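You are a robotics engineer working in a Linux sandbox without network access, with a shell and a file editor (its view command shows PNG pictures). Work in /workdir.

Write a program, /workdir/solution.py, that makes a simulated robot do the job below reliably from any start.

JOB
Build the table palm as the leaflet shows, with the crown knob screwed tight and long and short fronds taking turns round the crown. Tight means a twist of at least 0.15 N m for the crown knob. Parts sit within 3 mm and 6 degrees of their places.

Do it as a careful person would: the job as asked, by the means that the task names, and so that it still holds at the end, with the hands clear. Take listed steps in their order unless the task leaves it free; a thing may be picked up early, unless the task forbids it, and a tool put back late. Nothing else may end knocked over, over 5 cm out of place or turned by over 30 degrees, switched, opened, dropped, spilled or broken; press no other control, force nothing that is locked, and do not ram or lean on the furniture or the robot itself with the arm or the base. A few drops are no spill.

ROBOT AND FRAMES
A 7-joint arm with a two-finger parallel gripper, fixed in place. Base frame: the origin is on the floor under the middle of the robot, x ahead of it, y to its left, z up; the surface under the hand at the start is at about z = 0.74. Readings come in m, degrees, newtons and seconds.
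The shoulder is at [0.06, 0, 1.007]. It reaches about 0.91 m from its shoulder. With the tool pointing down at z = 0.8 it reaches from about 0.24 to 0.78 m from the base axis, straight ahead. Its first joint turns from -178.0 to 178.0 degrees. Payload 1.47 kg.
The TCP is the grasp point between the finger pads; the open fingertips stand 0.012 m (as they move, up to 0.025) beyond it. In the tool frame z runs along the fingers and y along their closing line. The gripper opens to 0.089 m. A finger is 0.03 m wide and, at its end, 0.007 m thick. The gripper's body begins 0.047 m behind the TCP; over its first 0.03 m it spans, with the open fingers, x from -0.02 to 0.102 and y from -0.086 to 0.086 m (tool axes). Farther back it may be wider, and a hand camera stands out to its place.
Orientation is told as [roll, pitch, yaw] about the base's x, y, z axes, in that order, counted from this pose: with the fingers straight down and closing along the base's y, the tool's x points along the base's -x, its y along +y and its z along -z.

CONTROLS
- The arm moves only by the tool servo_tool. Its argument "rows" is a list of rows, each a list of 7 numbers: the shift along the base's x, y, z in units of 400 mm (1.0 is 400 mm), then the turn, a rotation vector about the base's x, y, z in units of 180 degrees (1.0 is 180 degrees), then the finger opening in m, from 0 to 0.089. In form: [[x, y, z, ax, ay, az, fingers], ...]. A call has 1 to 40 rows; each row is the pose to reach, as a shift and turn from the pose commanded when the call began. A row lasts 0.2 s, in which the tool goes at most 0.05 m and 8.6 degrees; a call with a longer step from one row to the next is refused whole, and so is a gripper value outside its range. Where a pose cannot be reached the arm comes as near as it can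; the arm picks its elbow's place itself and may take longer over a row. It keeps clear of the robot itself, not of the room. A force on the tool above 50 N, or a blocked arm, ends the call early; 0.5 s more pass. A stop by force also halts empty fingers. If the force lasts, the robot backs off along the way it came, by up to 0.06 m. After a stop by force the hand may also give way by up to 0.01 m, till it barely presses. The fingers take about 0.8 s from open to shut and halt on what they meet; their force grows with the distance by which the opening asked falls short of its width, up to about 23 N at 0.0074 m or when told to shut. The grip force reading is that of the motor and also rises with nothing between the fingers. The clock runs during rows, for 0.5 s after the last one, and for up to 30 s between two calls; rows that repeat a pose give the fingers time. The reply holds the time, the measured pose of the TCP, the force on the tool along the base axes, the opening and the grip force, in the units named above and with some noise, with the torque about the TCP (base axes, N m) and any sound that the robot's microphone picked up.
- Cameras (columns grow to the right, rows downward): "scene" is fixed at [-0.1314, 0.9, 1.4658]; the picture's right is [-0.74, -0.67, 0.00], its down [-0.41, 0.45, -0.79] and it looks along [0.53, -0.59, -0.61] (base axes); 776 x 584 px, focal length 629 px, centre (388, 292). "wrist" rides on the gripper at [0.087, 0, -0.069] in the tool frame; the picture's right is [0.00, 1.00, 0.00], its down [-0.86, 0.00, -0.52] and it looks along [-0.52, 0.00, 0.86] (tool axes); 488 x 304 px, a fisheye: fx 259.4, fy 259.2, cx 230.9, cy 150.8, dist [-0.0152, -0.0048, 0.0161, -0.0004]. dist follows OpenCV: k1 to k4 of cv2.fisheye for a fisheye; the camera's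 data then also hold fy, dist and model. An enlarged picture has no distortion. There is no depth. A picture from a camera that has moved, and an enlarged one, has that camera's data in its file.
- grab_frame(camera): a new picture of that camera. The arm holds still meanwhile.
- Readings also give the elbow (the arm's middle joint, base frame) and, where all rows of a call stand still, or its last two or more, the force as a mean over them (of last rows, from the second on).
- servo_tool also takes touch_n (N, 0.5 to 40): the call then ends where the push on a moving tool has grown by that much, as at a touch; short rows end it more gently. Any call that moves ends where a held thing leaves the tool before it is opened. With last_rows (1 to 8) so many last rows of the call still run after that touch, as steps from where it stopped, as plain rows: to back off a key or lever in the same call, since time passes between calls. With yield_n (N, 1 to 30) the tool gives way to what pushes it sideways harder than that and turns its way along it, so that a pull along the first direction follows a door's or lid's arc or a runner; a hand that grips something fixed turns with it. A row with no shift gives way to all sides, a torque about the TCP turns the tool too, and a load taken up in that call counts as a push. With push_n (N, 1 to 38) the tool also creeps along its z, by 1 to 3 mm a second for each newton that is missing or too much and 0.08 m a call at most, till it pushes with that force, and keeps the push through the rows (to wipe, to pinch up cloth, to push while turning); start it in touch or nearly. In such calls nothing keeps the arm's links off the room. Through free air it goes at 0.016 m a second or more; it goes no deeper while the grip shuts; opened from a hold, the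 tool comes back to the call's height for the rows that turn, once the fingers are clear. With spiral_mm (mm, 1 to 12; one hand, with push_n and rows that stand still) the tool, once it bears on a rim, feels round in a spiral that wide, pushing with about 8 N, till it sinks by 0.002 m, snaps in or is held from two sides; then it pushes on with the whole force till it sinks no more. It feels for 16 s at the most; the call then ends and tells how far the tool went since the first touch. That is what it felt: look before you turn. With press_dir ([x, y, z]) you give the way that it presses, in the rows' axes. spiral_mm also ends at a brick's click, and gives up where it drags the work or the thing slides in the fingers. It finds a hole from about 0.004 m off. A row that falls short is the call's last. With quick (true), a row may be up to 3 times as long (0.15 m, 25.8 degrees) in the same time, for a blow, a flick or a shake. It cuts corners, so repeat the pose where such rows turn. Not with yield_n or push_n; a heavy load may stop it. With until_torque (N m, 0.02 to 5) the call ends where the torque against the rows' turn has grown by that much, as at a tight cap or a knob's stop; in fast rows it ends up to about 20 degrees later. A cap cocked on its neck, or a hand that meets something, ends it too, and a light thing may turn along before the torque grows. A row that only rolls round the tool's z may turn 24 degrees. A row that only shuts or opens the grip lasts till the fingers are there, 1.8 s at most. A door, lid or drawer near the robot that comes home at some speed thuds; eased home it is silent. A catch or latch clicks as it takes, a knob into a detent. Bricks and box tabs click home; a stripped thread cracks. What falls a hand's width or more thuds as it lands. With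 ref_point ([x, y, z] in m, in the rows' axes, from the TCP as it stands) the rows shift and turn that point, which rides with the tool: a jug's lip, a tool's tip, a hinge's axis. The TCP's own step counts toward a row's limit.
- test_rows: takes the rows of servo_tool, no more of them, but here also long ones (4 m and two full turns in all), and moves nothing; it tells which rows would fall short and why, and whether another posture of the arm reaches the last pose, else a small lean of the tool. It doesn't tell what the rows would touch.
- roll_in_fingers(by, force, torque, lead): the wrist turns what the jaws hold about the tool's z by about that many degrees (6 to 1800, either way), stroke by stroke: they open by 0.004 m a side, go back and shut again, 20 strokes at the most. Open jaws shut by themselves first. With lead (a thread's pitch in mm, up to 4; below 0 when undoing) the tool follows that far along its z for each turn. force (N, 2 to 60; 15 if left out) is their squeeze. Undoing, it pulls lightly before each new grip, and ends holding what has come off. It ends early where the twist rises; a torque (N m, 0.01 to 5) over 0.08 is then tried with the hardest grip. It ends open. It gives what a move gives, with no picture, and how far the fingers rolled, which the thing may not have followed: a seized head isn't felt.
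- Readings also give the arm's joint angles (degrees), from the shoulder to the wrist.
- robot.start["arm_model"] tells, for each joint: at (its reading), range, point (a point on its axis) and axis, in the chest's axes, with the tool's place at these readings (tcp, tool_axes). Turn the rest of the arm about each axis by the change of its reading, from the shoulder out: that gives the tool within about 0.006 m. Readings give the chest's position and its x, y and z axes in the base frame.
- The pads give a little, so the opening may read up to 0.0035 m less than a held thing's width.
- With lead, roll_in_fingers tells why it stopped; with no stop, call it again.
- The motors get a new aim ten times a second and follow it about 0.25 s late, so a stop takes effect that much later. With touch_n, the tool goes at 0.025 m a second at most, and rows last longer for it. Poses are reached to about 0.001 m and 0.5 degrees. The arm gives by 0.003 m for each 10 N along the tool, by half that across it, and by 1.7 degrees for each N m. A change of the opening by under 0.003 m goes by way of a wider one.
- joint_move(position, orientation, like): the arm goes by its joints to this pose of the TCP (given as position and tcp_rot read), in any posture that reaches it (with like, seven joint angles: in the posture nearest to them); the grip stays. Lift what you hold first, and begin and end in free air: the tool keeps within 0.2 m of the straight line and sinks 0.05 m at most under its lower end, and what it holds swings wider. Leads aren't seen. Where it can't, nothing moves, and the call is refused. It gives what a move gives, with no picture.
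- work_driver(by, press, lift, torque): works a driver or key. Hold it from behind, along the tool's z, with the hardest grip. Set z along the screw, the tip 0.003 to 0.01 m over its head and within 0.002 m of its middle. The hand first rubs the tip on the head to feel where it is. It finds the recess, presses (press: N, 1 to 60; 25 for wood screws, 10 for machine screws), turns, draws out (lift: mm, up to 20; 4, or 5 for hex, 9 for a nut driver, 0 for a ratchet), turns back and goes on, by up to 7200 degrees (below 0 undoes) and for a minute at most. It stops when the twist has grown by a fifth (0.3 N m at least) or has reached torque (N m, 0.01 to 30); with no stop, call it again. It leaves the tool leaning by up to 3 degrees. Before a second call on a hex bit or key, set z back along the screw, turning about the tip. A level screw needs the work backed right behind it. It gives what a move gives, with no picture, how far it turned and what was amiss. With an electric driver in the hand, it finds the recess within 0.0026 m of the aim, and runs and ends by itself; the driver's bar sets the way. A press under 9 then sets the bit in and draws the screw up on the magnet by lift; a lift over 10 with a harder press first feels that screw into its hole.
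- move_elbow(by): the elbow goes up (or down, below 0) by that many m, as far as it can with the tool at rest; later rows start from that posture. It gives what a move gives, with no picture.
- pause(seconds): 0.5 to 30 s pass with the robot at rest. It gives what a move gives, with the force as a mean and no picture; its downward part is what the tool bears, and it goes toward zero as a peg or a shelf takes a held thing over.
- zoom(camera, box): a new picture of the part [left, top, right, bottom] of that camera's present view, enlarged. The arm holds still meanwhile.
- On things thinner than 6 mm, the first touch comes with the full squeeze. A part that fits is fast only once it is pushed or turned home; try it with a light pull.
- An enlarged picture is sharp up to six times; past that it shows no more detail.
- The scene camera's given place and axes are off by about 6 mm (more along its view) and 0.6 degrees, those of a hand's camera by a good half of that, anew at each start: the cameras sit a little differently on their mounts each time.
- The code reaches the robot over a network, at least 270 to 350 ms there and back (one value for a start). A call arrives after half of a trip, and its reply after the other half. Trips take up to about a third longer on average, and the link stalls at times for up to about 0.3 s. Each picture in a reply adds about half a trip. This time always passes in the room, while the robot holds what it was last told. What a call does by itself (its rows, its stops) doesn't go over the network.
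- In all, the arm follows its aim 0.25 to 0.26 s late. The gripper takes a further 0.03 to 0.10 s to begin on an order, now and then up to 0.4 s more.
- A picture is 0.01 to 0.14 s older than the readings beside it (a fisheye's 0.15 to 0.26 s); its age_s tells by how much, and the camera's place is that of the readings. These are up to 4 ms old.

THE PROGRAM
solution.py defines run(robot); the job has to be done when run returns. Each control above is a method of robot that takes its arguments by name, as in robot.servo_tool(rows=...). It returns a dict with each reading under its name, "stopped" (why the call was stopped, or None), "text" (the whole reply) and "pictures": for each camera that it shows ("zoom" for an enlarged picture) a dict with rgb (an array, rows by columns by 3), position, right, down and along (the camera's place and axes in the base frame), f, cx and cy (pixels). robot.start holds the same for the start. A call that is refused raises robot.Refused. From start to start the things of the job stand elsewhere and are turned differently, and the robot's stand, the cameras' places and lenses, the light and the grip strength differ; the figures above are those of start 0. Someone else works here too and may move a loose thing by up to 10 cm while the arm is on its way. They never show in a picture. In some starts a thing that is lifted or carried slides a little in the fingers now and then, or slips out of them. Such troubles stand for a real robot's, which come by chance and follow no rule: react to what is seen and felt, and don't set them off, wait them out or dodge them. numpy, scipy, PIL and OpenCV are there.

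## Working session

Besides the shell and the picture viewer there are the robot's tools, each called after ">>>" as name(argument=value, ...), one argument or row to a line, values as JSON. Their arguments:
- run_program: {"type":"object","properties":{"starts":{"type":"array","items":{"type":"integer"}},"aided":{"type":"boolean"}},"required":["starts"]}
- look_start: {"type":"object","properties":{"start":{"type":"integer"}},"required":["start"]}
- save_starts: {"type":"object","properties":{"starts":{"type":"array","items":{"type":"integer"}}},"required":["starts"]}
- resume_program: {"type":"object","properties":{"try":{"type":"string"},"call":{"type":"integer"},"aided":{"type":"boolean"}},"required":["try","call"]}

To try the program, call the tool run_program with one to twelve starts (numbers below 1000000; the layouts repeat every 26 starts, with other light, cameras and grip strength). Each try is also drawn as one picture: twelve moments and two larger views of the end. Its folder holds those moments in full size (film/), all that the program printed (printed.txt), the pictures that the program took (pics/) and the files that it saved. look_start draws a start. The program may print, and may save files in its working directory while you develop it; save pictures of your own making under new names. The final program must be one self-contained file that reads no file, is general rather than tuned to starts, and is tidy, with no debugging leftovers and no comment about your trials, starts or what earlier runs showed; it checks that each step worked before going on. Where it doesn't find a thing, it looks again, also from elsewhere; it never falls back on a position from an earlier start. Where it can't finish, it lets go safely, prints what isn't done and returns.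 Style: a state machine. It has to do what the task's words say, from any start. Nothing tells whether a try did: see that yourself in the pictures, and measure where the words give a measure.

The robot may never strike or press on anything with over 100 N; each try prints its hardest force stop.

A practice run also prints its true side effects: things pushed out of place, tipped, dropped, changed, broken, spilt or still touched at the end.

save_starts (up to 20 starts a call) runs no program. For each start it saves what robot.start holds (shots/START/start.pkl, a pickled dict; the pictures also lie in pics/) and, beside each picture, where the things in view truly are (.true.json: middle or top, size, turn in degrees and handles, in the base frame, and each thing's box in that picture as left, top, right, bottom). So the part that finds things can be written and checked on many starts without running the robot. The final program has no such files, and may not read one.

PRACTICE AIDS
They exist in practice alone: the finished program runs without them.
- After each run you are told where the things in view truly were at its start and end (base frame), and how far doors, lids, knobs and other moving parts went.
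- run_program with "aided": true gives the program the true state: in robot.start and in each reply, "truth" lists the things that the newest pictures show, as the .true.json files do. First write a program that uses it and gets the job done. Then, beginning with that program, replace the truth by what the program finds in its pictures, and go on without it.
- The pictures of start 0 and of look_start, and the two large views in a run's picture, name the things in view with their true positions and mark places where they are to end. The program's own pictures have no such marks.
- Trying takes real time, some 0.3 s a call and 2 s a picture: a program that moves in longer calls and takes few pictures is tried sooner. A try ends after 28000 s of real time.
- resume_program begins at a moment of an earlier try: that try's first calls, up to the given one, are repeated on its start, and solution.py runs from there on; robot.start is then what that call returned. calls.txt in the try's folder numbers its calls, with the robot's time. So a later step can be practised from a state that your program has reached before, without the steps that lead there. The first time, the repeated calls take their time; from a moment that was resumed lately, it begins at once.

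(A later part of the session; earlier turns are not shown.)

>>> run_program(
  starts=[2,4,9,11],
  aided=true,
)

```text
start 2: the program ran to its end; ended at 129 s after 78 calls; force stops 0; side effects: none; picture: runs/009_start2/film.png
truly, at the start (base frame, m): weighted palm pot middle [0.577, 0.068, 0.851], turned 86.0 degrees; trunk foot middle [0.408, 0.494, 0.761], turned -175.0 degrees; trunk section middle [0.227, 0.299, 0.753], turned 52.0 degrees; trunk section middle [0.279, 0.093, 0.753], turned 17.0 degrees; trunk section middle [0.558, 0.22, 0.753], turned 115.0 degrees; trunk section middle [0.327, 0.266, 0.761], turned -112.0 degrees; coconut ring middle [0.203, 0.439, 0.748], turned 35.0 degrees; slotted crown middle [0.241, 0.198, 0.751], turned 136.0 degrees; long frond middle [0.349, -0.089, 0.775], turned 0.0 degrees; short frond middle [0.477, -0.154, 0.794], turned 0.0 degrees; long frond middle [0.35, -0.219, 0.775], turned 0.0 degrees; short frond middle [0.337, -0.155, 0.794], turned 0.0 degrees; long frond middle [0.527, -0.38, 0.768], turned -17.0 degrees; short frond middle [0.387, 0.001, 0.754], turned 149.0 degrees; long frond middle [0.328, -0.34, 0.761], turned 92.0 degrees; short frond middle [0.478, -0.219, 0.794], turned 0.0 degrees
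truly, at the end (base frame, m): weighted palm pot middle [0.577, 0.068, 0.851], turned 86.0 degrees; trunk foot middle [0.408, 0.494, 0.761], turned -175.0 degrees; trunk section middle [0.227, 0.299, 0.753], turned 52.0 degrees; trunk section middle [0.279, 0.093, 0.753], turned 17.0 degrees; trunk section middle [0.558, 0.22, 0.753], turned 115.0 degrees; trunk section middle [0.327, 0.266, 0.761], turned -112.0 degrees; coconut ring middle [0.203, 0.439, 0.748], turned 35.0 degrees; slotted crown middle [0.241, 0.198, 0.751], turned 136.0 degrees; long frond middle [0.349, -0.089, 0.775], turned 0.0 degrees; short frond middle [0.477, -0.154, 0.794], turned 0.0 degrees; long frond middle [0.35, -0.219, 0.775], turned 0.0 degrees; short frond middle [0.337, -0.155, 0.794], turned 0.0 degrees; long frond middle [0.527, -0.38, 0.768], turned -17.0 degrees; short frond middle [0.387, 0.001, 0.754], turned 149.0 degrees; long frond middle [0.328, -0.34, 0.761], turned 92.0 degrees; short frond middle [0.478, -0.219, 0.794], turned 0.0 degrees
30 1797879769.3599315 215.7691617012024

start 4: the program ran to its end; ended at 113 s after 72 calls; force stops 0; side effects: none; picture: runs/009_start4/film.png
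truly, at the start (base frame, m): weighted palm pot middle [0.515, 0.033, 0.851], turned 19.0 degrees; trunk foot middle [0.238, 0.204, 0.753], turned -118.0 degrees; trunk section middle [0.296, 0.435, 0.761], turned -77.0 degrees; trunk section middle [0.523, 0.194, 0.753], turned -94.0 degrees; trunk section middle [0.548, 0.335, 0.753], turned 103.0 degrees; trunk section middle [0.287, 0.052, 0.753], turned 135.0 degrees; coconut ring middle [0.392, 0.24, 0.756], turned 143.0 degrees; slotted crown middle [0.411, 0.419, 0.759], turned -143.0 degrees; long frond middle [0.332, -0.122, 0.775], turned 0.0 degrees; short frond middle [0.459, -0.187, 0.794], turned 0.0 degrees; long frond middle [0.332, -0.252, 0.775], turned 0.0 degrees; short frond middle [0.316, -0.376, 0.757], turned -46.0 degrees; long frond middle [0.447, -0.445, 0.757], turned -37.0 degrees; short frond middle [0.459, -0.122, 0.794], turned 0.0 degrees; long frond middle [0.332, -0.317, 0.775], turned 0.0 degrees; short frond middle [0.686, -0.255, 0.749], turned 170.0 degrees
truly, at the end (base frame, m): weighted palm pot middle [0.442, 0.042, 0.851], turned 18.0 degrees; trunk foot middle [0.238, 0.204, 0.753], turned -118.0 degrees; trunk section middle [0.296, 0.435, 0.761], turned -77.0 degrees; trunk section middle [0.523, 0.194, 0.753], turned -94.0 degrees; trunk section middle [0.548, 0.335, 0.753], turned 103.0 degrees; trunk section middle [0.287, 0.052, 0.753], turned 135.0 degrees; coconut ring middle [0.392, 0.24, 0.756], turned 143.0 degrees; slotted crown middle [0.411, 0.419, 0.759], turned -143.0 degrees; long frond middle [0.332, -0.122, 0.775], turned 0.0 degrees; short frond middle [0.459, -0.187, 0.794], turned 0.0 degrees; long frond middle [0.332, -0.252, 0.775], turned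 0.0 degrees; short frond middle [0.316, -0.376, 0.757], turned -46.0 degrees; long frond middle [0.447, -0.445, 0.757], turned -37.0 degrees; short frond middle [0.459, -0.122, 0.794], turned 0.0 degrees; long frond middle [0.332, -0.317, 0.775], turned 0.0 degrees; short frond middle [0.686, -0.255, 0.749], turned 170.0 degrees
30 1797879767.697666 191.90647101402283

start 9: the program ran to its end; ended at 96 s after 64 calls; force stops 0; side effects: none; picture: runs/009_start9/film.png
truly, at the start (base frame, m): weighted palm pot middle [0.665, 0.182, 0.851], turned -38.0 degrees; trunk foot middle [0.523, 0.378, 0.761], turned -170.0 degrees; trunk section middle [0.634, 0.574, 0.753], turned -106.0 degrees; trunk section middle [0.645, 0.426, 0.753], turned -39.0 degrees; trunk section middle [0.474, 0.145, 0.753], turned 125.0 degrees; trunk section middle [0.453, 0.532, 0.761], turned -165.0 degrees; coconut ring middle [0.333, 0.498, 0.748], turned 72.0 degrees; slotted crown middle [0.339, 0.343, 0.751], turned -130.0 degrees; long frond middle [0.446, 0.021, 0.775], turned -4.0 degrees; short frond middle [0.335, 0.161, 0.75], turned 118.0 degrees; long frond middle [0.437, -0.109, 0.775], turned -4.0 degrees; short frond middle [0.429, -0.043, 0.794], turned -4.0 degrees; long frond middle [0.562, -0.222, 0.769], turned 151.0 degrees; short frond middle [0.573, 0.012, 0.794], turned -4.0 degrees; long frond middle [0.356, -0.272, 0.768], turned -49.0 degrees; short frond middle [0.564, -0.118, 0.794], turned -4.0 degrees
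truly, at the end (base frame, m): weighted palm pot middle [0.665, 0.182, 0.851], turned -38.0 degrees; trunk foot middle [0.523, 0.378, 0.761], turned -170.0 degrees; trunk section middle [0.634, 0.574, 0.753], turned -106.0 degrees; trunk section middle [0.645, 0.426, 0.753], turned -39.0 degrees; trunk section middle [0.474, 0.145, 0.753], turned 125.0 degrees; trunk section middle [0.453, 0.532, 0.761], turned -165.0 degrees; coconut ring middle [0.333, 0.498, 0.748], turned 72.0 degrees; slotted crown middle [0.339, 0.343, 0.751], turned -130.0 degrees; long frond middle [0.446, 0.021, 0.775], turned -4.0 degrees; short frond middle [0.335, 0.161, 0.75], turned 118.0 degrees; long frond middle [0.437, -0.109, 0.775], turned -4.0 degrees; short frond middle [0.429, -0.043, 0.794], turned -4.0 degrees; long frond middle [0.562, -0.222, 0.769], turned 151.0 degrees; short frond middle [0.573, 0.012, 0.794], turned -4.0 degrees; long frond middle [0.356, -0.272, 0.768], turned -49.0 degrees; short frond middle [0.564, -0.118, 0.794], turned -4.0 degrees
27 1797879769.270925 170.62915515899658

start 11: the program ran to its end; ended at 131 s after 88 calls; force stops 0; side effects: none; picture: runs/009_start11/film.png
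truly, at the start (base frame, m): weighted palm pot middle [0.454, 0.095, 0.851], turned -93.0 degrees; trunk foot middle [0.611, 0.131, 0.753], turned 31.0 degrees; trunk section middle [0.226, 0.304, 0.753], turned 31.0 degrees; trunk section middle [0.245, 0.136, 0.753], turned -34.0 degrees; trunk section middle [0.359, 0.447, 0.761], turned -161.0 degrees; trunk section middle [0.242, 0.234, 0.753], turned 77.0 degrees; coconut ring middle [0.301, 0.542, 0.748], turned -140.0 degrees; slotted crown middle [0.262, 0.429, 0.755], turned -62.0 degrees; long frond middle [0.331, 0.092, 0.757], turned 89.0 degrees; short frond middle [0.493, -0.143, 0.794], turned 0.0 degrees; long frond middle [0.303, -0.2, 0.761], turned 54.0 degrees; short frond middle [0.271, 0.013, 0.749], turned -76.0 degrees; long frond middle [0.591, -0.087, 0.757], turned 97.0 degrees; short frond middle [0.512, -0.381, 0.75], turned -140.0 degrees; long frond middle [0.286, -0.348, 0.761], turned 47.0 degrees; short frond middle [0.493, -0.208, 0.794], turned 0.0 degrees
truly, at the end (base frame, m): weighted palm pot middle [0.454, 0.095, 0.851], turned -93.0 degrees; trunk foot middle [0.611, 0.131, 0.753], turned 31.0 degrees; trunk section middle [0.226, 0.304, 0.753], turned 31.0 degrees; trunk section middle [0.245, 0.136, 0.753], turned -34.0 degrees; trunk section middle [0.359, 0.447, 0.761], turned -161.0 degrees; trunk section middle [0.242, 0.234, 0.753], turned 77.0 degrees; coconut ring middle [0.301, 0.542, 0.748], turned -140.0 degrees; slotted crown middle [0.262, 0.429, 0.755], turned -62.0 degrees; long frond middle [0.331, 0.092, 0.757], turned 89.0 degrees; short frond middle [0.493, -0.143, 0.794], turned 0.0 degrees; long frond middle [0.303, -0.2, 0.761], turned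 54.0 degrees; short frond middle [0.271, 0.013, 0.749], turned -76.0 degrees; long frond middle [0.591, -0.087, 0.757], turned 97.0 degrees; short frond middle [0.512, -0.381, 0.75], turned -140.0 degrees; long frond middle [0.286, -0.348, 0.761], turned 47.0 degrees; short frond middle [0.493, -0.208, 0.794], turned 0.0 degrees
refused it found no way there; nothing moved
33 1797879769.4789007 225.0253129005432
```

```bash
cd /workdir; ls; ls dev runs; cat dev/lib0.py; cat dev/mont.py; cat dev/rectlib.py
```

```text
dev
pics
runs
shots
solution.py
start0
dev:
cal0.py
cal1.py
kin1.py
kin2.py
lib0.py
mont.py
rectlib.py

runs:
002_start9
003_start0
004_start0
005_start0
006_start0
007_start1
008_start0
009_start11
009_start2
009_start4
009_start9
import numpy as np, pickle, time
from scipy.spatial.transform import Rotation as Rot
R0=np.diag([-1.,1,-1])
def unit(v): v=np.asarray(v,float); return v/np.linalg.norm(v)
def rpy(r,p,y): return Rot.from_euler('xyz',[r,p,y],degrees=True).as_matrix()@R0
CAMP=np.array([0.087,0,-0.069]); CAMR=np.array([[0,1,0],[-0.8554,0,-0.518],[-0.518,0,0.8554]]).T
class A:
    def __init__(s,robot):
        s.r=robot; s.take(robot.start); s.g=0.089; s.log=[]
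    def take(s,d):
        if 'position' in d:
            s.p=np.array(d['position']); s.R=rpy(*d['tcp_rot']); s.q=np.array(d['joint angles']); s.d=d
        return d
    def go(s,p,R=None,g=None,step=0.045,hold=0,**k):
        R=s.R if R is None else R
        if g is not None: s.g=g
        while True:
            dp=np.array(p)-s.p; rv=Rot.from_matrix(R@s.R.T).as_rotvec(degrees=True)
            n=int(max(1,np.ceil(np.linalg.norm(dp)/step),np.ceil(np.linalg.norm(rv)/8.4)))
            rows=[list(dp*(i+1)/n/0.4)+list(rv*(i+1)/n/180)+[s.g] for i in range(min(n,40))]
            rows+= [rows[-1]]*hold
            d=s.take(s.r.servo_tool(rows=rows[:40],**k))
            if n<=40 or d['stopped']: return d
    def jm(s,p,R,like=None):
        e=Rot.from_matrix(R@R0.T).as_euler('xyz',degrees=True)
        k={} if like is None else dict(like=list(like))
        return s.take(s.r.joint_move(position=list(map(float,p)),orientation=list(map(float,e)),**k))
    def zoomat(s,cam,P,half,tag=''):
        P=np.array(P)
        if cam=='wrist':
            c=s.r.start['pictures']['wrist']
            v=(s.R@CAMR).T@(P-s.p-s.R@CAMP); r=np.hypot(v[0],v[1]); th=np.arctan2(r,v[2]); u=c['f']*th*v[:2]/max(r,1e-9)+[c['cx'],c['cy']]; W,H=488,304
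            h=c['f']*half/np.linalg.norm(v)
        else:
            c=s.r.start['pictures']['scene']; v=np.array([c['right'],c['down'],c['along']])@(P-c['position']); u=c['f']*v[:2]/v[2]+[c['cx'],c['cy']]; W,H=776,584
            h=c['f']*half/v[2]
        box=[max(0,u[0]-h),max(0,u[1]-h*H/W),min(W,u[0]+h),min(H,u[1]+h*H/W)]
        d=s.r.zoom(camera=cam,box=[int(round(b)) for b in box])
        s.log.append(dict(tag=tag,cam=cam,box=box,p=s.p,R=s.R,q=s.q,pic=d['pictures']['zoom'],truth=d.get('truth'),opening=s.d['opening']))
        return d
    def save(s,n='log.pkl'): pickle.dump(s.log,open(n,'wb'))
def toolR(z,x):
    z=unit(z); x=unit(np.array(x)-z*np.dot(x,z)); return np.array([x,np.cross(z,x),z]).T
JP=np.array([[0.06,0,0],[0.06,0,0],[0.06,0,0.293],[0.1125,0,0.293],[0.035,0,0.6355],[0.035,0,0.6355],[-0.041,0,0.7325]])+[0,0,1.007]
JA=np.array([[0,0,1.],[0,1,0],[0,0,1],[0,1,0],[0,0,1],[0,1,0],[0,0,1]])
TCP0=np.array([-0.041,0,0.8823+1.007]); TR0=np.diag([-1.,-1,1])
LO=np.array([-175,-116,-175,-3,-175,-95,-175.]);HI=np.array([175,118,175,181,175,178,175.])
def fk(q):
    R=np.eye(3);t=np.zeros(3);P=[];Ax=[]
    for i in range(7):
        P.append(R@JP[i]+t);Ax.append(R@JA[i]);a=np.radians(q[i]);c,s=np.cos(a),np.sin(a)
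        M=np.array([[c,-s,0],[s,c,0],[0,0,1]]) if i%2==0 else np.array([[c,0,s],[0,1,0],[-s,0,c]])
        t=t+R@(JP[i]-M@JP[i]);R=R@M
    return R@TCP0+t,R@TR0,np.array(P),np.array(Ax)
def ik(p,R,q0,it=60):
    q=np.array(q0,float)
    for k in range(it):
        pp,RR,P,Ax=fk(q);e=np.r_[p-pp,0.3*Rot.from_matrix(R@RR.T).as_rotvec()]
        if np.linalg.norm(e)<3e-4: return q
        J=np.vstack([np.cross(Ax,pp-P).T,0.3*Ax.T])
        dq=np.degrees(J.T@np.linalg.solve(J@J.T+1e-4*np.eye(6),e))
        q=np.clip(q+dq*min(1,25/np.abs(dq).max()),LO+4,HI-4)
    return None
def bestq(p,R,qnow):
    az=np.degrees(np.arctan2(p[1],p[0]-0.06));best=None
    for s in [qnow]+[[az+d,10,-d,100,0,70,q7] for d in (0,-30,30) for q7 in (-140,0,140)]:
        q=ik(np.array(p),R,s)
        if q is None: continue
        P=fk(q)[2]
        if P[3:,2].min()<0.86: continue
        c=np.abs(q-qnow).max()/100+abs(q[2])/40+abs(q[4])/100
        if best is None or c<best[0]: best=(c,q)
    return None if best is None else best[1]
def view(P,dist,az,tilt,roll=0):
    az,t=np.radians([az,tilt]);al=np.array([np.cos(az)*np.sin(t),np.sin(az)*np.sin(t),-np.cos(t)])
    right=np.array([np.sin(az),-np.cos(az),0]);down=np.cross(al,right)
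    Rc=Rot.from_rotvec(al*np.radians(roll)).as_matrix()@np.array([right,down,al]).T
    R=Rc@CAMR.T;R=Rot.from_matrix(R).as_matrix()
    return np.array(P)-al*dist-R@CAMP,R
def goto(a,p,R):
    q=bestq(p,R,a.q)
    if q is None: return False
    try:
        if np.abs(q-a.q).max()>70:
            if a.p[2]<1.0: a.go([a.p[0],a.p[1],1.02])
            ph=np.array([p[0],p[1],max(p[2],1.02)]);qh=ik(ph,R,q)
            if qh is None: return False
            a.jm(ph,R,qh)
        a.go(p,R,hold=2)
    except a.r.Refused as e:
        print('refused',e);return False
    return np.linalg.norm(a.p-p)<0.01
def fine(a,p,R,n=3,log=None):
    for i in range(n):
        d=a.go(p,R,hold=1)
        e=np.linalg.norm(a.p-p)*1000;r=np.degrees(Rot.from_matrix(R@a.R.T).magnitude())
        if log is not None: log.append((round(e,2),round(r,2)))
        if e<0.3 and r<0.25: break
    return d
def brief(d):
    keep=[l for l in d['text'].split('\n') if not l.startswith(('chest','elbow','joint'))]
    return '; '.join(keep)+(' STOP:'+str(d['stopped']) if d['stopped'] else '')
class B(A):
    def __init__(s,robot):
        A.__init__(s,robot);s.cp=s.p.copy();s.cR=s.R.copy()
    def go(s,p,R=None,g=None,step=0.045,hold=0,**k):
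        R=s.cR if R is None else R;p=np.array(p,float)
        if g is not None: s.g=g
        while True:
            dp=p-s.cp; rv=Rot.from_matrix(R@s.cR.T).as_rotvec(degrees=True)
            n=int(max(1,np.ceil(np.linalg.norm(dp)/step),np.ceil(np.linalg.norm(rv)/8.4)));m=min(n,40)
            rows=[list(dp*(i+1)/n/0.4)+list(rv*(i+1)/n/180)+[s.g] for i in range(m)]
            rows+= [rows[-1]]*hold
            d=s.take(s.r.servo_tool(rows=rows[:40],**k))
            s.cp=s.cp+dp*m/n;s.cR=Rot.from_rotvec(rv*m/n,degrees=True).as_matrix()@s.cR
            if d['stopped'] or 'push_n' in k or 'yield_n' in k or np.linalg.norm(s.p-s.cp)>0.01:
                s.cp=s.p.copy();s.cR=s.R.copy()
            elif np.linalg.norm(d['wrist_force'])<2.5 and np.linalg.norm(dp)>0:
                s.cp=s.cp+0.3*(s.p-s.cp);s.cR=Rot.from_rotvec(0.3*Rot.from_matrix(s.R@s.cR.T).as_rotvec()).as_matrix()@s.cR
            if n<=40 or d['stopped']: return d
    def jm(s,p,R,like=None):
        d=A.jm(s,p,R,like);s.cp=np.array(p,float);s.cR=R;return d
def short(d):
    return ' '.join(f"{k}={d[k]}" for k in ('time','position','tcp_rot','mean force' if 'mean force' in d else 'wrist_force','moment','opening','heard') if k in d)+(' STOP:'+d['stopped'][:150] if d['stopped'] else '')
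import sys,numpy as np
from PIL import Image, ImageDraw
def mont(ims,cols,out,labels=None,scale=1):
    ims=[Image.fromarray(i) if isinstance(i,np.ndarray) else (Image.open(i) if isinstance(i,str) else i) for i in ims]
    if scale!=1: ims=[i.resize((int(i.width*scale),int(i.height*scale)),Image.LANCZOS) for i in ims]
    w=max(i.width for i in ims);h=max(i.height for i in ims);rows=-(-len(ims)//cols)
    M=Image.new('RGB',(w*cols,h*rows));d=ImageDraw.Draw(M)
    for k,i in enumerate(ims):
        M.paste(i,((k%cols)*w,(k//cols)*h))
        if labels: d.text(((k%cols)*w+3,(k//cols)*h+3),str(labels[k]),fill=(255,255,0))
    M.save(out)
if __name__=='__main__':
    fs=sys.argv[4:]; mont(fs,int(sys.argv[2]),sys.argv[1],[f.split('/')[-1][:-4] for f in fs],float(sys.argv[3]))
import pickle,sys,numpy as np,cv2
sys.path.insert(0,'dev')
from lib0 import *
from mont import mont
np.set_printoptions(precision=4,suppress=True,linewidth=200)
X0=np.r_[np.array([1.535,3.359,6.173])/1000,np.radians([0.354,-0.009,-0.179])]
def cam(w,x=None):
    C=np.array(w['position']);R=Rot.from_matrix(np.array([w['right'],w['down'],w['along']]).T).as_matrix()
    if x is None: return C,R
    return C+R@x[:3],R@Rot.from_rotvec(x[3:6]).as_matrix()
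def rect(w,x,o,ex,ey,xr,yr,s,step=0.01):
    C,R=cam(w,x);K=np.array([[w['f'],0,w['cx']-0.5],[0,w['f'],w['cy']-0.5],[0,0,1]])
    ex=np.array(ex,float);ey=np.array(ey,float)
    H=K@R.T@np.c_[ex*s,-ey*s,np.array(o)+ex*xr[0]+ey*yr[1]-C]
    W,Hh=int((xr[1]-xr[0])/s),int((yr[1]-yr[0])/s)
    im=cv2.warpPerspective(w['rgb'],H,(W,Hh),flags=cv2.WARP_INVERSE_MAP|cv2.INTER_CUBIC)
    if step:
        for a in np.arange(np.ceil(xr[0]/step),xr[1]/step)*step:
            u=int(round((a-xr[0])/s));cv2.putText(im,'%g'%round(a*1000),(u-8,Hh-4),0,0.35,(255,255,255))
            for b in np.arange(np.ceil(yr[0]/step),yr[1]/step)*step:
                v=int(round((yr[1]-b)/s));cv2.drawMarker(im,(u,v),(255,0,255),cv2.MARKER_CROSS,5)
        for b in np.arange(np.ceil(yr[0]/step),yr[1]/step)*step:
            cv2.putText(im,'%g'%round(b*1000),(1,int((yr[1]-b)/s)+4),0,0.35,(255,255,255))
    return im
```

```bash
cd /workdir; cat solution.py; cat dev/cal1.py
```

```text
import numpy as np, pickle, time
from scipy.spatial.transform import Rotation as Rot
R0=np.diag([-1.,1,-1])
def unit(v): v=np.asarray(v,float); return v/np.linalg.norm(v)
def rpy(r,p,y): return Rot.from_euler('xyz',[r,p,y],degrees=True).as_matrix()@R0
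CAMP=np.array([0.087,0,-0.069]); CAMR=np.array([[0,1,0],[-0.8554,0,-0.518],[-0.518,0,0.8554]]).T
class A:
    def __init__(s,robot):
        s.r=robot; s.take(robot.start); s.g=0.089; s.log=[]
    def take(s,d):
        if 'position' in d:
            s.p=np.array(d['position']); s.R=rpy(*d['tcp_rot']); s.q=np.array(d['joint angles']); s.d=d
        return d
    def go(s,p,R=None,g=None,step=0.045,hold=0,**k):
        R=s.R if R is None else R
        if g is not None: s.g=g
        while True:
            dp=np.array(p)-s.p; rv=Rot.from_matrix(R@s.R.T).as_rotvec(degrees=True)
            n=int(max(1,np.ceil(np.linalg.norm(dp)/step),np.ceil(np.linalg.norm(rv)/8.4)))
            rows=[list(dp*(i+1)/n/0.4)+list(rv*(i+1)/n/180)+[s.g] for i in range(min(n,40))]
            rows+= [rows[-1]]*hold
            d=s.take(s.r.servo_tool(rows=rows[:40],**k))
            if n<=40 or d['stopped']: return d
    def jm(s,p,R,like=None):
        e=Rot.from_matrix(R@R0.T).as_euler('xyz',degrees=True)
        k={} if like is None else dict(like=list(like))
        return s.take(s.r.joint_move(position=list(map(float,p)),orientation=list(map(float,e)),**k))
    def zoomat(s,cam,P,half,tag=''):
        P=np.array(P)
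        if cam=='wrist':
            c=s.r.start['pictures']['wrist']
            v=(s.R@CAMR).T@(P-s.p-s.R@CAMP); r=np.hypot(v[0],v[1]); th=np.arctan2(r,v[2]); u=c['f']*th*v[:2]/max(r,1e-9)+[c['cx'],c['cy']]; W,H=488,304
            h=c['f']*half/np.linalg.norm(v)
        else:
            c=s.r.start['pictures']['scene']; v=np.array([c['right'],c['down'],c['along']])@(P-c['position']); u=c['f']*v[:2]/v[2]+[c['cx'],c['cy']]; W,H=776,584
            h=c['f']*half/v[2]
        box=[max(0,u[0]-h),max(0,u[1]-h*H/W),min(W,u[0]+h),min(H,u[1]+h*H/W)]
        d=s.r.zoom(camera=cam,box=[int(round(b)) for b in box])
        s.log.append(dict(tag=tag,cam=cam,box=box,p=s.p,R=s.R,q=s.q,pic=d['pictures']['zoom'],truth=d.get('truth'),opening=s.d['opening']))
        return d
    def save(s,n='log.pkl'): pickle.dump(s.log,open(n,'wb'))
def toolR(z,x):
    z=unit(z); x=unit(np.array(x)-z*np.dot(x,z)); return np.array([x,np.cross(z,x),z]).T
JP=np.array([[0.06,0,0],[0.06,0,0],[0.06,0,0.293],[0.1125,0,0.293],[0.035,0,0.6355],[0.035,0,0.6355],[-0.041,0,0.7325]])+[0,0,1.007]
JA=np.array([[0,0,1.],[0,1,0],[0,0,1],[0,1,0],[0,0,1],[0,1,0],[0,0,1]])
TCP0=np.array([-0.041,0,0.8823+1.007]); TR0=np.diag([-1.,-1,1])
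LO=np.array([-175,-116,-175,-3,-175,-95,-175.]);HI=np.array([175,118,175,181,175,178,175.])
def fk(q):
    R=np.eye(3);t=np.zeros(3);P=[];Ax=[]
    for i in range(7):
        P.append(R@JP[i]+t);Ax.append(R@JA[i]);a=np.radians(q[i]);c,s=np.cos(a),np.sin(a)
        M=np.array([[c,-s,0],[s,c,0],[0,0,1]]) if i%2==0 else np.array([[c,0,s],[0,1,0],[-s,0,c]])
        t=t+R@(JP[i]-M@JP[i]);R=R@M
    return R@TCP0+t,R@TR0,np.array(P),np.array(Ax)
def ik(p,R,q0,it=60):
    q=np.array(q0,float)
    for k in range(it):
        pp,RR,P,Ax=fk(q);e=np.r_[p-pp,0.3*Rot.from_matrix(R@RR.T).as_rotvec()]
        if np.linalg.norm(e)<3e-4: return q
        J=np.vstack([np.cross(Ax,pp-P).T,0.3*Ax.T])
        dq=np.degrees(J.T@np.linalg.solve(J@J.T+1e-4*np.eye(6),e))
        q=np.clip(q+dq*min(1,25/np.abs(dq).max()),LO+4,HI-4)
    return None
def bestq(p,R,qnow):
    az=np.degrees(np.arctan2(p[1],p[0]-0.06));best=None
    for s in [qnow]+[[az+d,10,-d,100,0,70,q7] for d in (0,-30,30) for q7 in (-140,0,140)]:
        q=ik(np.array(p),R,s)
        if q is None: continue
        P=fk(q)[2]
        if P[3:,2].min()<0.86: continue
        c=np.abs(q-qnow).max()/100+abs(q[2])/40+abs(q[4])/100
        if best is None or c<best[0]: best=(c,q)
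    return None if best is None else best[1]
def view(P,dist,az,tilt,roll=0):
    az,t=np.radians([az,tilt]);al=np.array([np.cos(az)*np.sin(t),np.sin(az)*np.sin(t),-np.cos(t)])
    right=np.array([np.sin(az),-np.cos(az),0]);down=np.cross(al,right)
    Rc=Rot.from_rotvec(al*np.radians(roll)).as_matrix()@np.array([right,down,al]).T
    R=Rc@CAMR.T;R=Rot.from_matrix(R).as_matrix()
    return np.array(P)-al*dist-R@CAMP,R
def goto(a,p,R):
    q=bestq(p,R,a.q)
    if q is None: return False
    try:
        if np.abs(q-a.q).max()>70:
            if a.p[2]<1.0: a.go([a.p[0],a.p[1],1.02])
            ph=np.array([p[0],p[1],max(p[2],1.02)]);qh=ik(ph,R,q)
            if qh is None: return False
            a.jm(ph,R,qh)
        a.go(p,R,hold=2)
    except a.r.Refused as e:
        print('refused',e);return False
    return np.linalg.norm(a.p-p)<0.01
def fine(a,p,R,n=3,log=None):
    for i in range(n):
        d=a.go(p,R,hold=1)
        e=np.linalg.norm(a.p-p)*1000;r=np.degrees(Rot.from_matrix(R@a.R.T).magnitude())
        if log is not None: log.append((round(e,2),round(r,2)))
        if e<0.3 and r<0.25: break
    return d
def brief(d):
    keep=[l for l in d['text'].split('\n') if not l.startswith(('chest','elbow','joint'))]
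    return '; '.join(keep)+(' STOP:'+str(d['stopped']) if d['stopped'] else '')
class B(A):
    def __init__(s,robot):
        A.__init__(s,robot);s.cp=s.p.copy();s.cR=s.R.copy()
    def go(s,p,R=None,g=None,step=0.045,hold=0,**k):
        R=s.cR if R is None else R;p=np.array(p,float)
        if g is not None: s.g=g
        while True:
            dp=p-s.cp; rv=Rot.from_matrix(R@s.cR.T).as_rotvec(degrees=True)
            n=int(max(1,np.ceil(np.linalg.norm(dp)/step),np.ceil(np.linalg.norm(rv)/8.4)));m=min(n,40)
            rows=[list(dp*(i+1)/n/0.4)+list(rv*(i+1)/n/180)+[s.g] for i in range(m)]
            rows+= [rows[-1]]*hold
            d=s.take(s.r.servo_tool(rows=rows[:40],**k))
            s.cp=s.cp+dp*m/n;s.cR=Rot.from_rotvec(rv*m/n,degrees=True).as_matrix()@s.cR
            if d['stopped'] or 'push_n' in k or 'yield_n' in k or np.linalg.norm(s.p-s.cp)>0.01:
                s.cp=s.p.copy();s.cR=s.R.copy()
            elif np.linalg.norm(d['wrist_force'])<2.5 and np.linalg.norm(dp)>0:
                s.cp=s.cp+0.3*(s.p-s.cp);s.cR=Rot.from_rotvec(0.3*Rot.from_matrix(s.R@s.cR.T).as_rotvec()).as_matrix()@s.cR
            if n<=40 or d['stopped']: return d
    def jm(s,p,R,like=None):
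        d=A.jm(s,p,R,like);s.cp=np.array(p,float);s.cR=R;return d
def short(d):
    return ' '.join(f"{k}={d[k]}" for k in ('time','position','tcp_rot','mean force' if 'mean force' in d else 'wrist_force','moment','opening','heard') if k in d)+(' STOP:'+d['stopped'][:150] if d['stopped'] else '')
def run(robot):
    a=B(robot);T=robot.start['truth'];T=T['things'] if isinstance(T,dict) else T
    t0=time.time()
    pot=np.array(T[0]['centre']);pot[2]=0.778
    def rel(P): return np.degrees(np.arctan2(P[1],P[0]-0.06))
    def shot(P,dist,az,tilt,half,tag,roll=180):
        # camera stands on the az side of P
        for dr in (0,):
            p,R=view(P,dist,az+180,tilt,0)
            zc=np.array([-np.cos(np.radians(az))*np.sin(np.radians(tilt)),-np.sin(np.radians(az))*np.sin(np.radians(tilt)),-np.cos(np.radians(tilt))])
            out=np.array([np.cos(np.radians(rel(P)+roll-180)),np.sin(np.radians(rel(P)+roll-180)),0])
            down=unit(out-zc*(out@zc));Rc=np.array([np.cross(down,zc)*1,down,zc]).T
            Rc=np.array([np.cross(-down,zc),-down,zc]).T
            R=Rot.from_matrix(Rc@CAMR.T).as_matrix();p=np.array(P)-zc*dist-R@CAMP
            if p[2]<0.88 and tag!='x': 
                pass
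            if goto(a,p,R): a.zoomat('wrist',P,half,tag);return True
        return False
    for r,az,tilt in ((0.28,45,20),(0.5,62,10),(0.68,56,-12),(0.66,26,-12),(0.5,20,10),(0.5,-12,10),(0.62,-36,-8),(0.45,-50,10),(0.28,-25,20)):
        P=np.array([0.06+r*np.cos(np.radians(az)),r*np.sin(np.radians(az)),0.75])
        shot(P,0.4/np.cos(np.radians(tilt)),az,tilt,0.4/np.cos(np.radians(tilt))*0.56,'survey')
    for P in ([0.42,-0.25,0.75],[0.45,0.12,0.75],[0.42,0.52,0.75]): a.zoomat('scene',P,0.3,'scene')
    az=rel(pot)
    for da,tilt,roll in ((0,15,180),(90,20,250),(-90,20,110),(180,18,180),(0,-3,180)):
        shot(pot,0.33,az+da,tilt,0.095,'pot',roll)
    pts=[]
    for t in T[1:]:
        if 'frond' in t['name'] and t['tilt']>4:
            P=np.array(t['centre']);P[2]=0.762
            for da,tilt in ((0,5),(90,28),(-90,28)): shot(P,0.26,rel(P)+da,tilt,0.095,t['name'])
    a.go([a.p[0],a.p[1],1.05])
    for t in T[1:8]:
        if t['name']=='trunk section' and t is not T[3] and t['tilt']<2: continue
        P=np.array(t['centre']);far=np.hypot(P[0]-0.06,P[1])>0.62
        shot(P,0.27,rel(P)+(180 if far else 0),15 if far else 24,0.06,t['name'])
    a.go([a.p[0],a.p[1],1.05])
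    pickle.dump(dict(log=a.log,truth=T,start=robot.start),open('log.pkl','wb'))
    print(len(a.log),t0,time.time()-t0)
import pickle,sys,numpy as np,cv2
sys.path.insert(0,'dev')
from lib0 import *
from scipy.optimize import least_squares
np.set_printoptions(precision=4,suppress=True,linewidth=200)
L=pickle.load(open(sys.argv[1],'rb'))
V=[e for e in L if e['tag']=='pot']
pot=np.array(V[0]['truth'][0]['centre'] if V[0]['truth'] else [0.567,0.175,0])
pot=np.array([0.567,0.175,0.778])
def cam(e,mode,x):
    w=e['pic']
    if mode==0: C=np.array(w['position']);R=np.array([w['right'],w['down'],w['along']]).T
    else: C=e['p']+e['R']@CAMP;R=e['R']@CAMR
    R=Rot.from_matrix(R).as_matrix()
    return C+R@x[:3],R@Rot.from_rotvec(x[3:6]).as_matrix()
def rect(e,z):
    C,R=cam(e,0,np.zeros(6));w=e['pic'];K=np.array([[w['f'],0,w['cx']],[0,w['f'],w['cy']],[0,0,1]])
    s=0.0003;H=K@R.T@np.array([[s,0,pot[0]-0.075-C[0]],[0,s,pot[1]-0.075-C[1]],[0,0,z-C[2]]])
    return cv2.warpPerspective(cv2.cvtColor(w['rgb'],cv2.COLOR_RGB2GRAY),H,(500,500),flags=cv2.WARP_INVERSE_MAP|cv2.INTER_CUBIC),H
Rs=[rect(e,0.778) for e in V]
pts=np.array([(x,y) for x in range(70,440,30) for y in range(70,440,30) if 30<np.hypot(x-250,y-250)<185],np.float32)
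obs=[]
for k,(im,H) in enumerate(Rs):
    for j,(x,y) in enumerate(pts.astype(int)):
        if k==0: q=np.array([x,y],float)
        else:
            t=Rs[0][0][y-14:y+15,x-14:x+15];s=im[y-45:y+46,x-45:x+46]
            m=cv2.matchTemplate(s,t,cv2.TM_CCOEFF_NORMED);_,mv,_,(i,jj)=cv2.minMaxLoc(m)
            if mv<0.8 or not(0<i<62 and 0<jj<62): continue
            dx=(m[jj,i-1]-m[jj,i+1])/(2*(m[jj,i-1]+m[jj,i+1]-2*mv));dy=(m[jj-1,i]-m[jj+1,i])/(2*(m[jj-1,i]+m[jj+1,i]-2*mv))
            q=np.array([x+i-31+dx,y+jj-31+dy])
        u=H@np.r_[q,1];obs.append((k,j,*(u[:2]/u[2])))
obs=np.array(obs);print(len(obs),np.bincount(obs[:,0].astype(int)))
kk=obs[:,0].astype(int);jj=obs[:,1].astype(int)
def res(x,mode,off,full=False):
    Cs=np.zeros((len(obs),3));D=np.zeros((len(obs),3))
    for k,e in enumerate(V):
        C,R=cam(e,mode,x);w=e['pic'];m=kk==k
        d=(R@np.c_[(obs[m,2]+off-w['cx'])/w['f']/(1+x[6]),(obs[m,3]+off-w['cy'])/w['f']/(1+x[6]),np.ones(m.sum())].T).T
        D[m]=d/np.linalg.norm(d,axis=1)[:,None];Cs[m]=C
    Q=np.eye(3)-D[:,:,None]*D[:,None,:]
    A_=np.zeros((len(pts),3,3))+1e-9*np.eye(3);b=np.zeros((len(pts),3))
    np.add.at(A_,jj,Q);np.add.at(b,jj,(Q@Cs[:,:,None])[:,:,0])
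    X=np.linalg.solve(A_,b[:,:,None])[:,:,0]
    r=(Q@(X[jj]-Cs)[:,:,None])[:,:,0]*1000
    return (r,X) if full else np.r_[r.ravel(),x[6]*FW]
for FW in (1e6,0):
 for mode in (0,1):
  for off in (0,0.5):
    s=least_squares(res,[0,0,0,0,0,0,0],args=(mode,off),loss='soft_l1',f_scale=0.1,x_scale=1e-3)
    r,X=res(s.x,mode,off,True)
    print(mode,off,s.x[:3]*1000,np.degrees(s.x[3:6]),s.x[6:],'rms',np.sqrt((r**2).mean()),np.array([r[kk==k].mean(0) for k in range(len(V))]).round(2).tolist())
    if mode==0 and off and FW:
        rad=np.hypot(*(X[:,:2]-pot[:2]).T);o=np.argsort(rad)[::8];print(np.c_[rad,X[:,2]][o].T)
```

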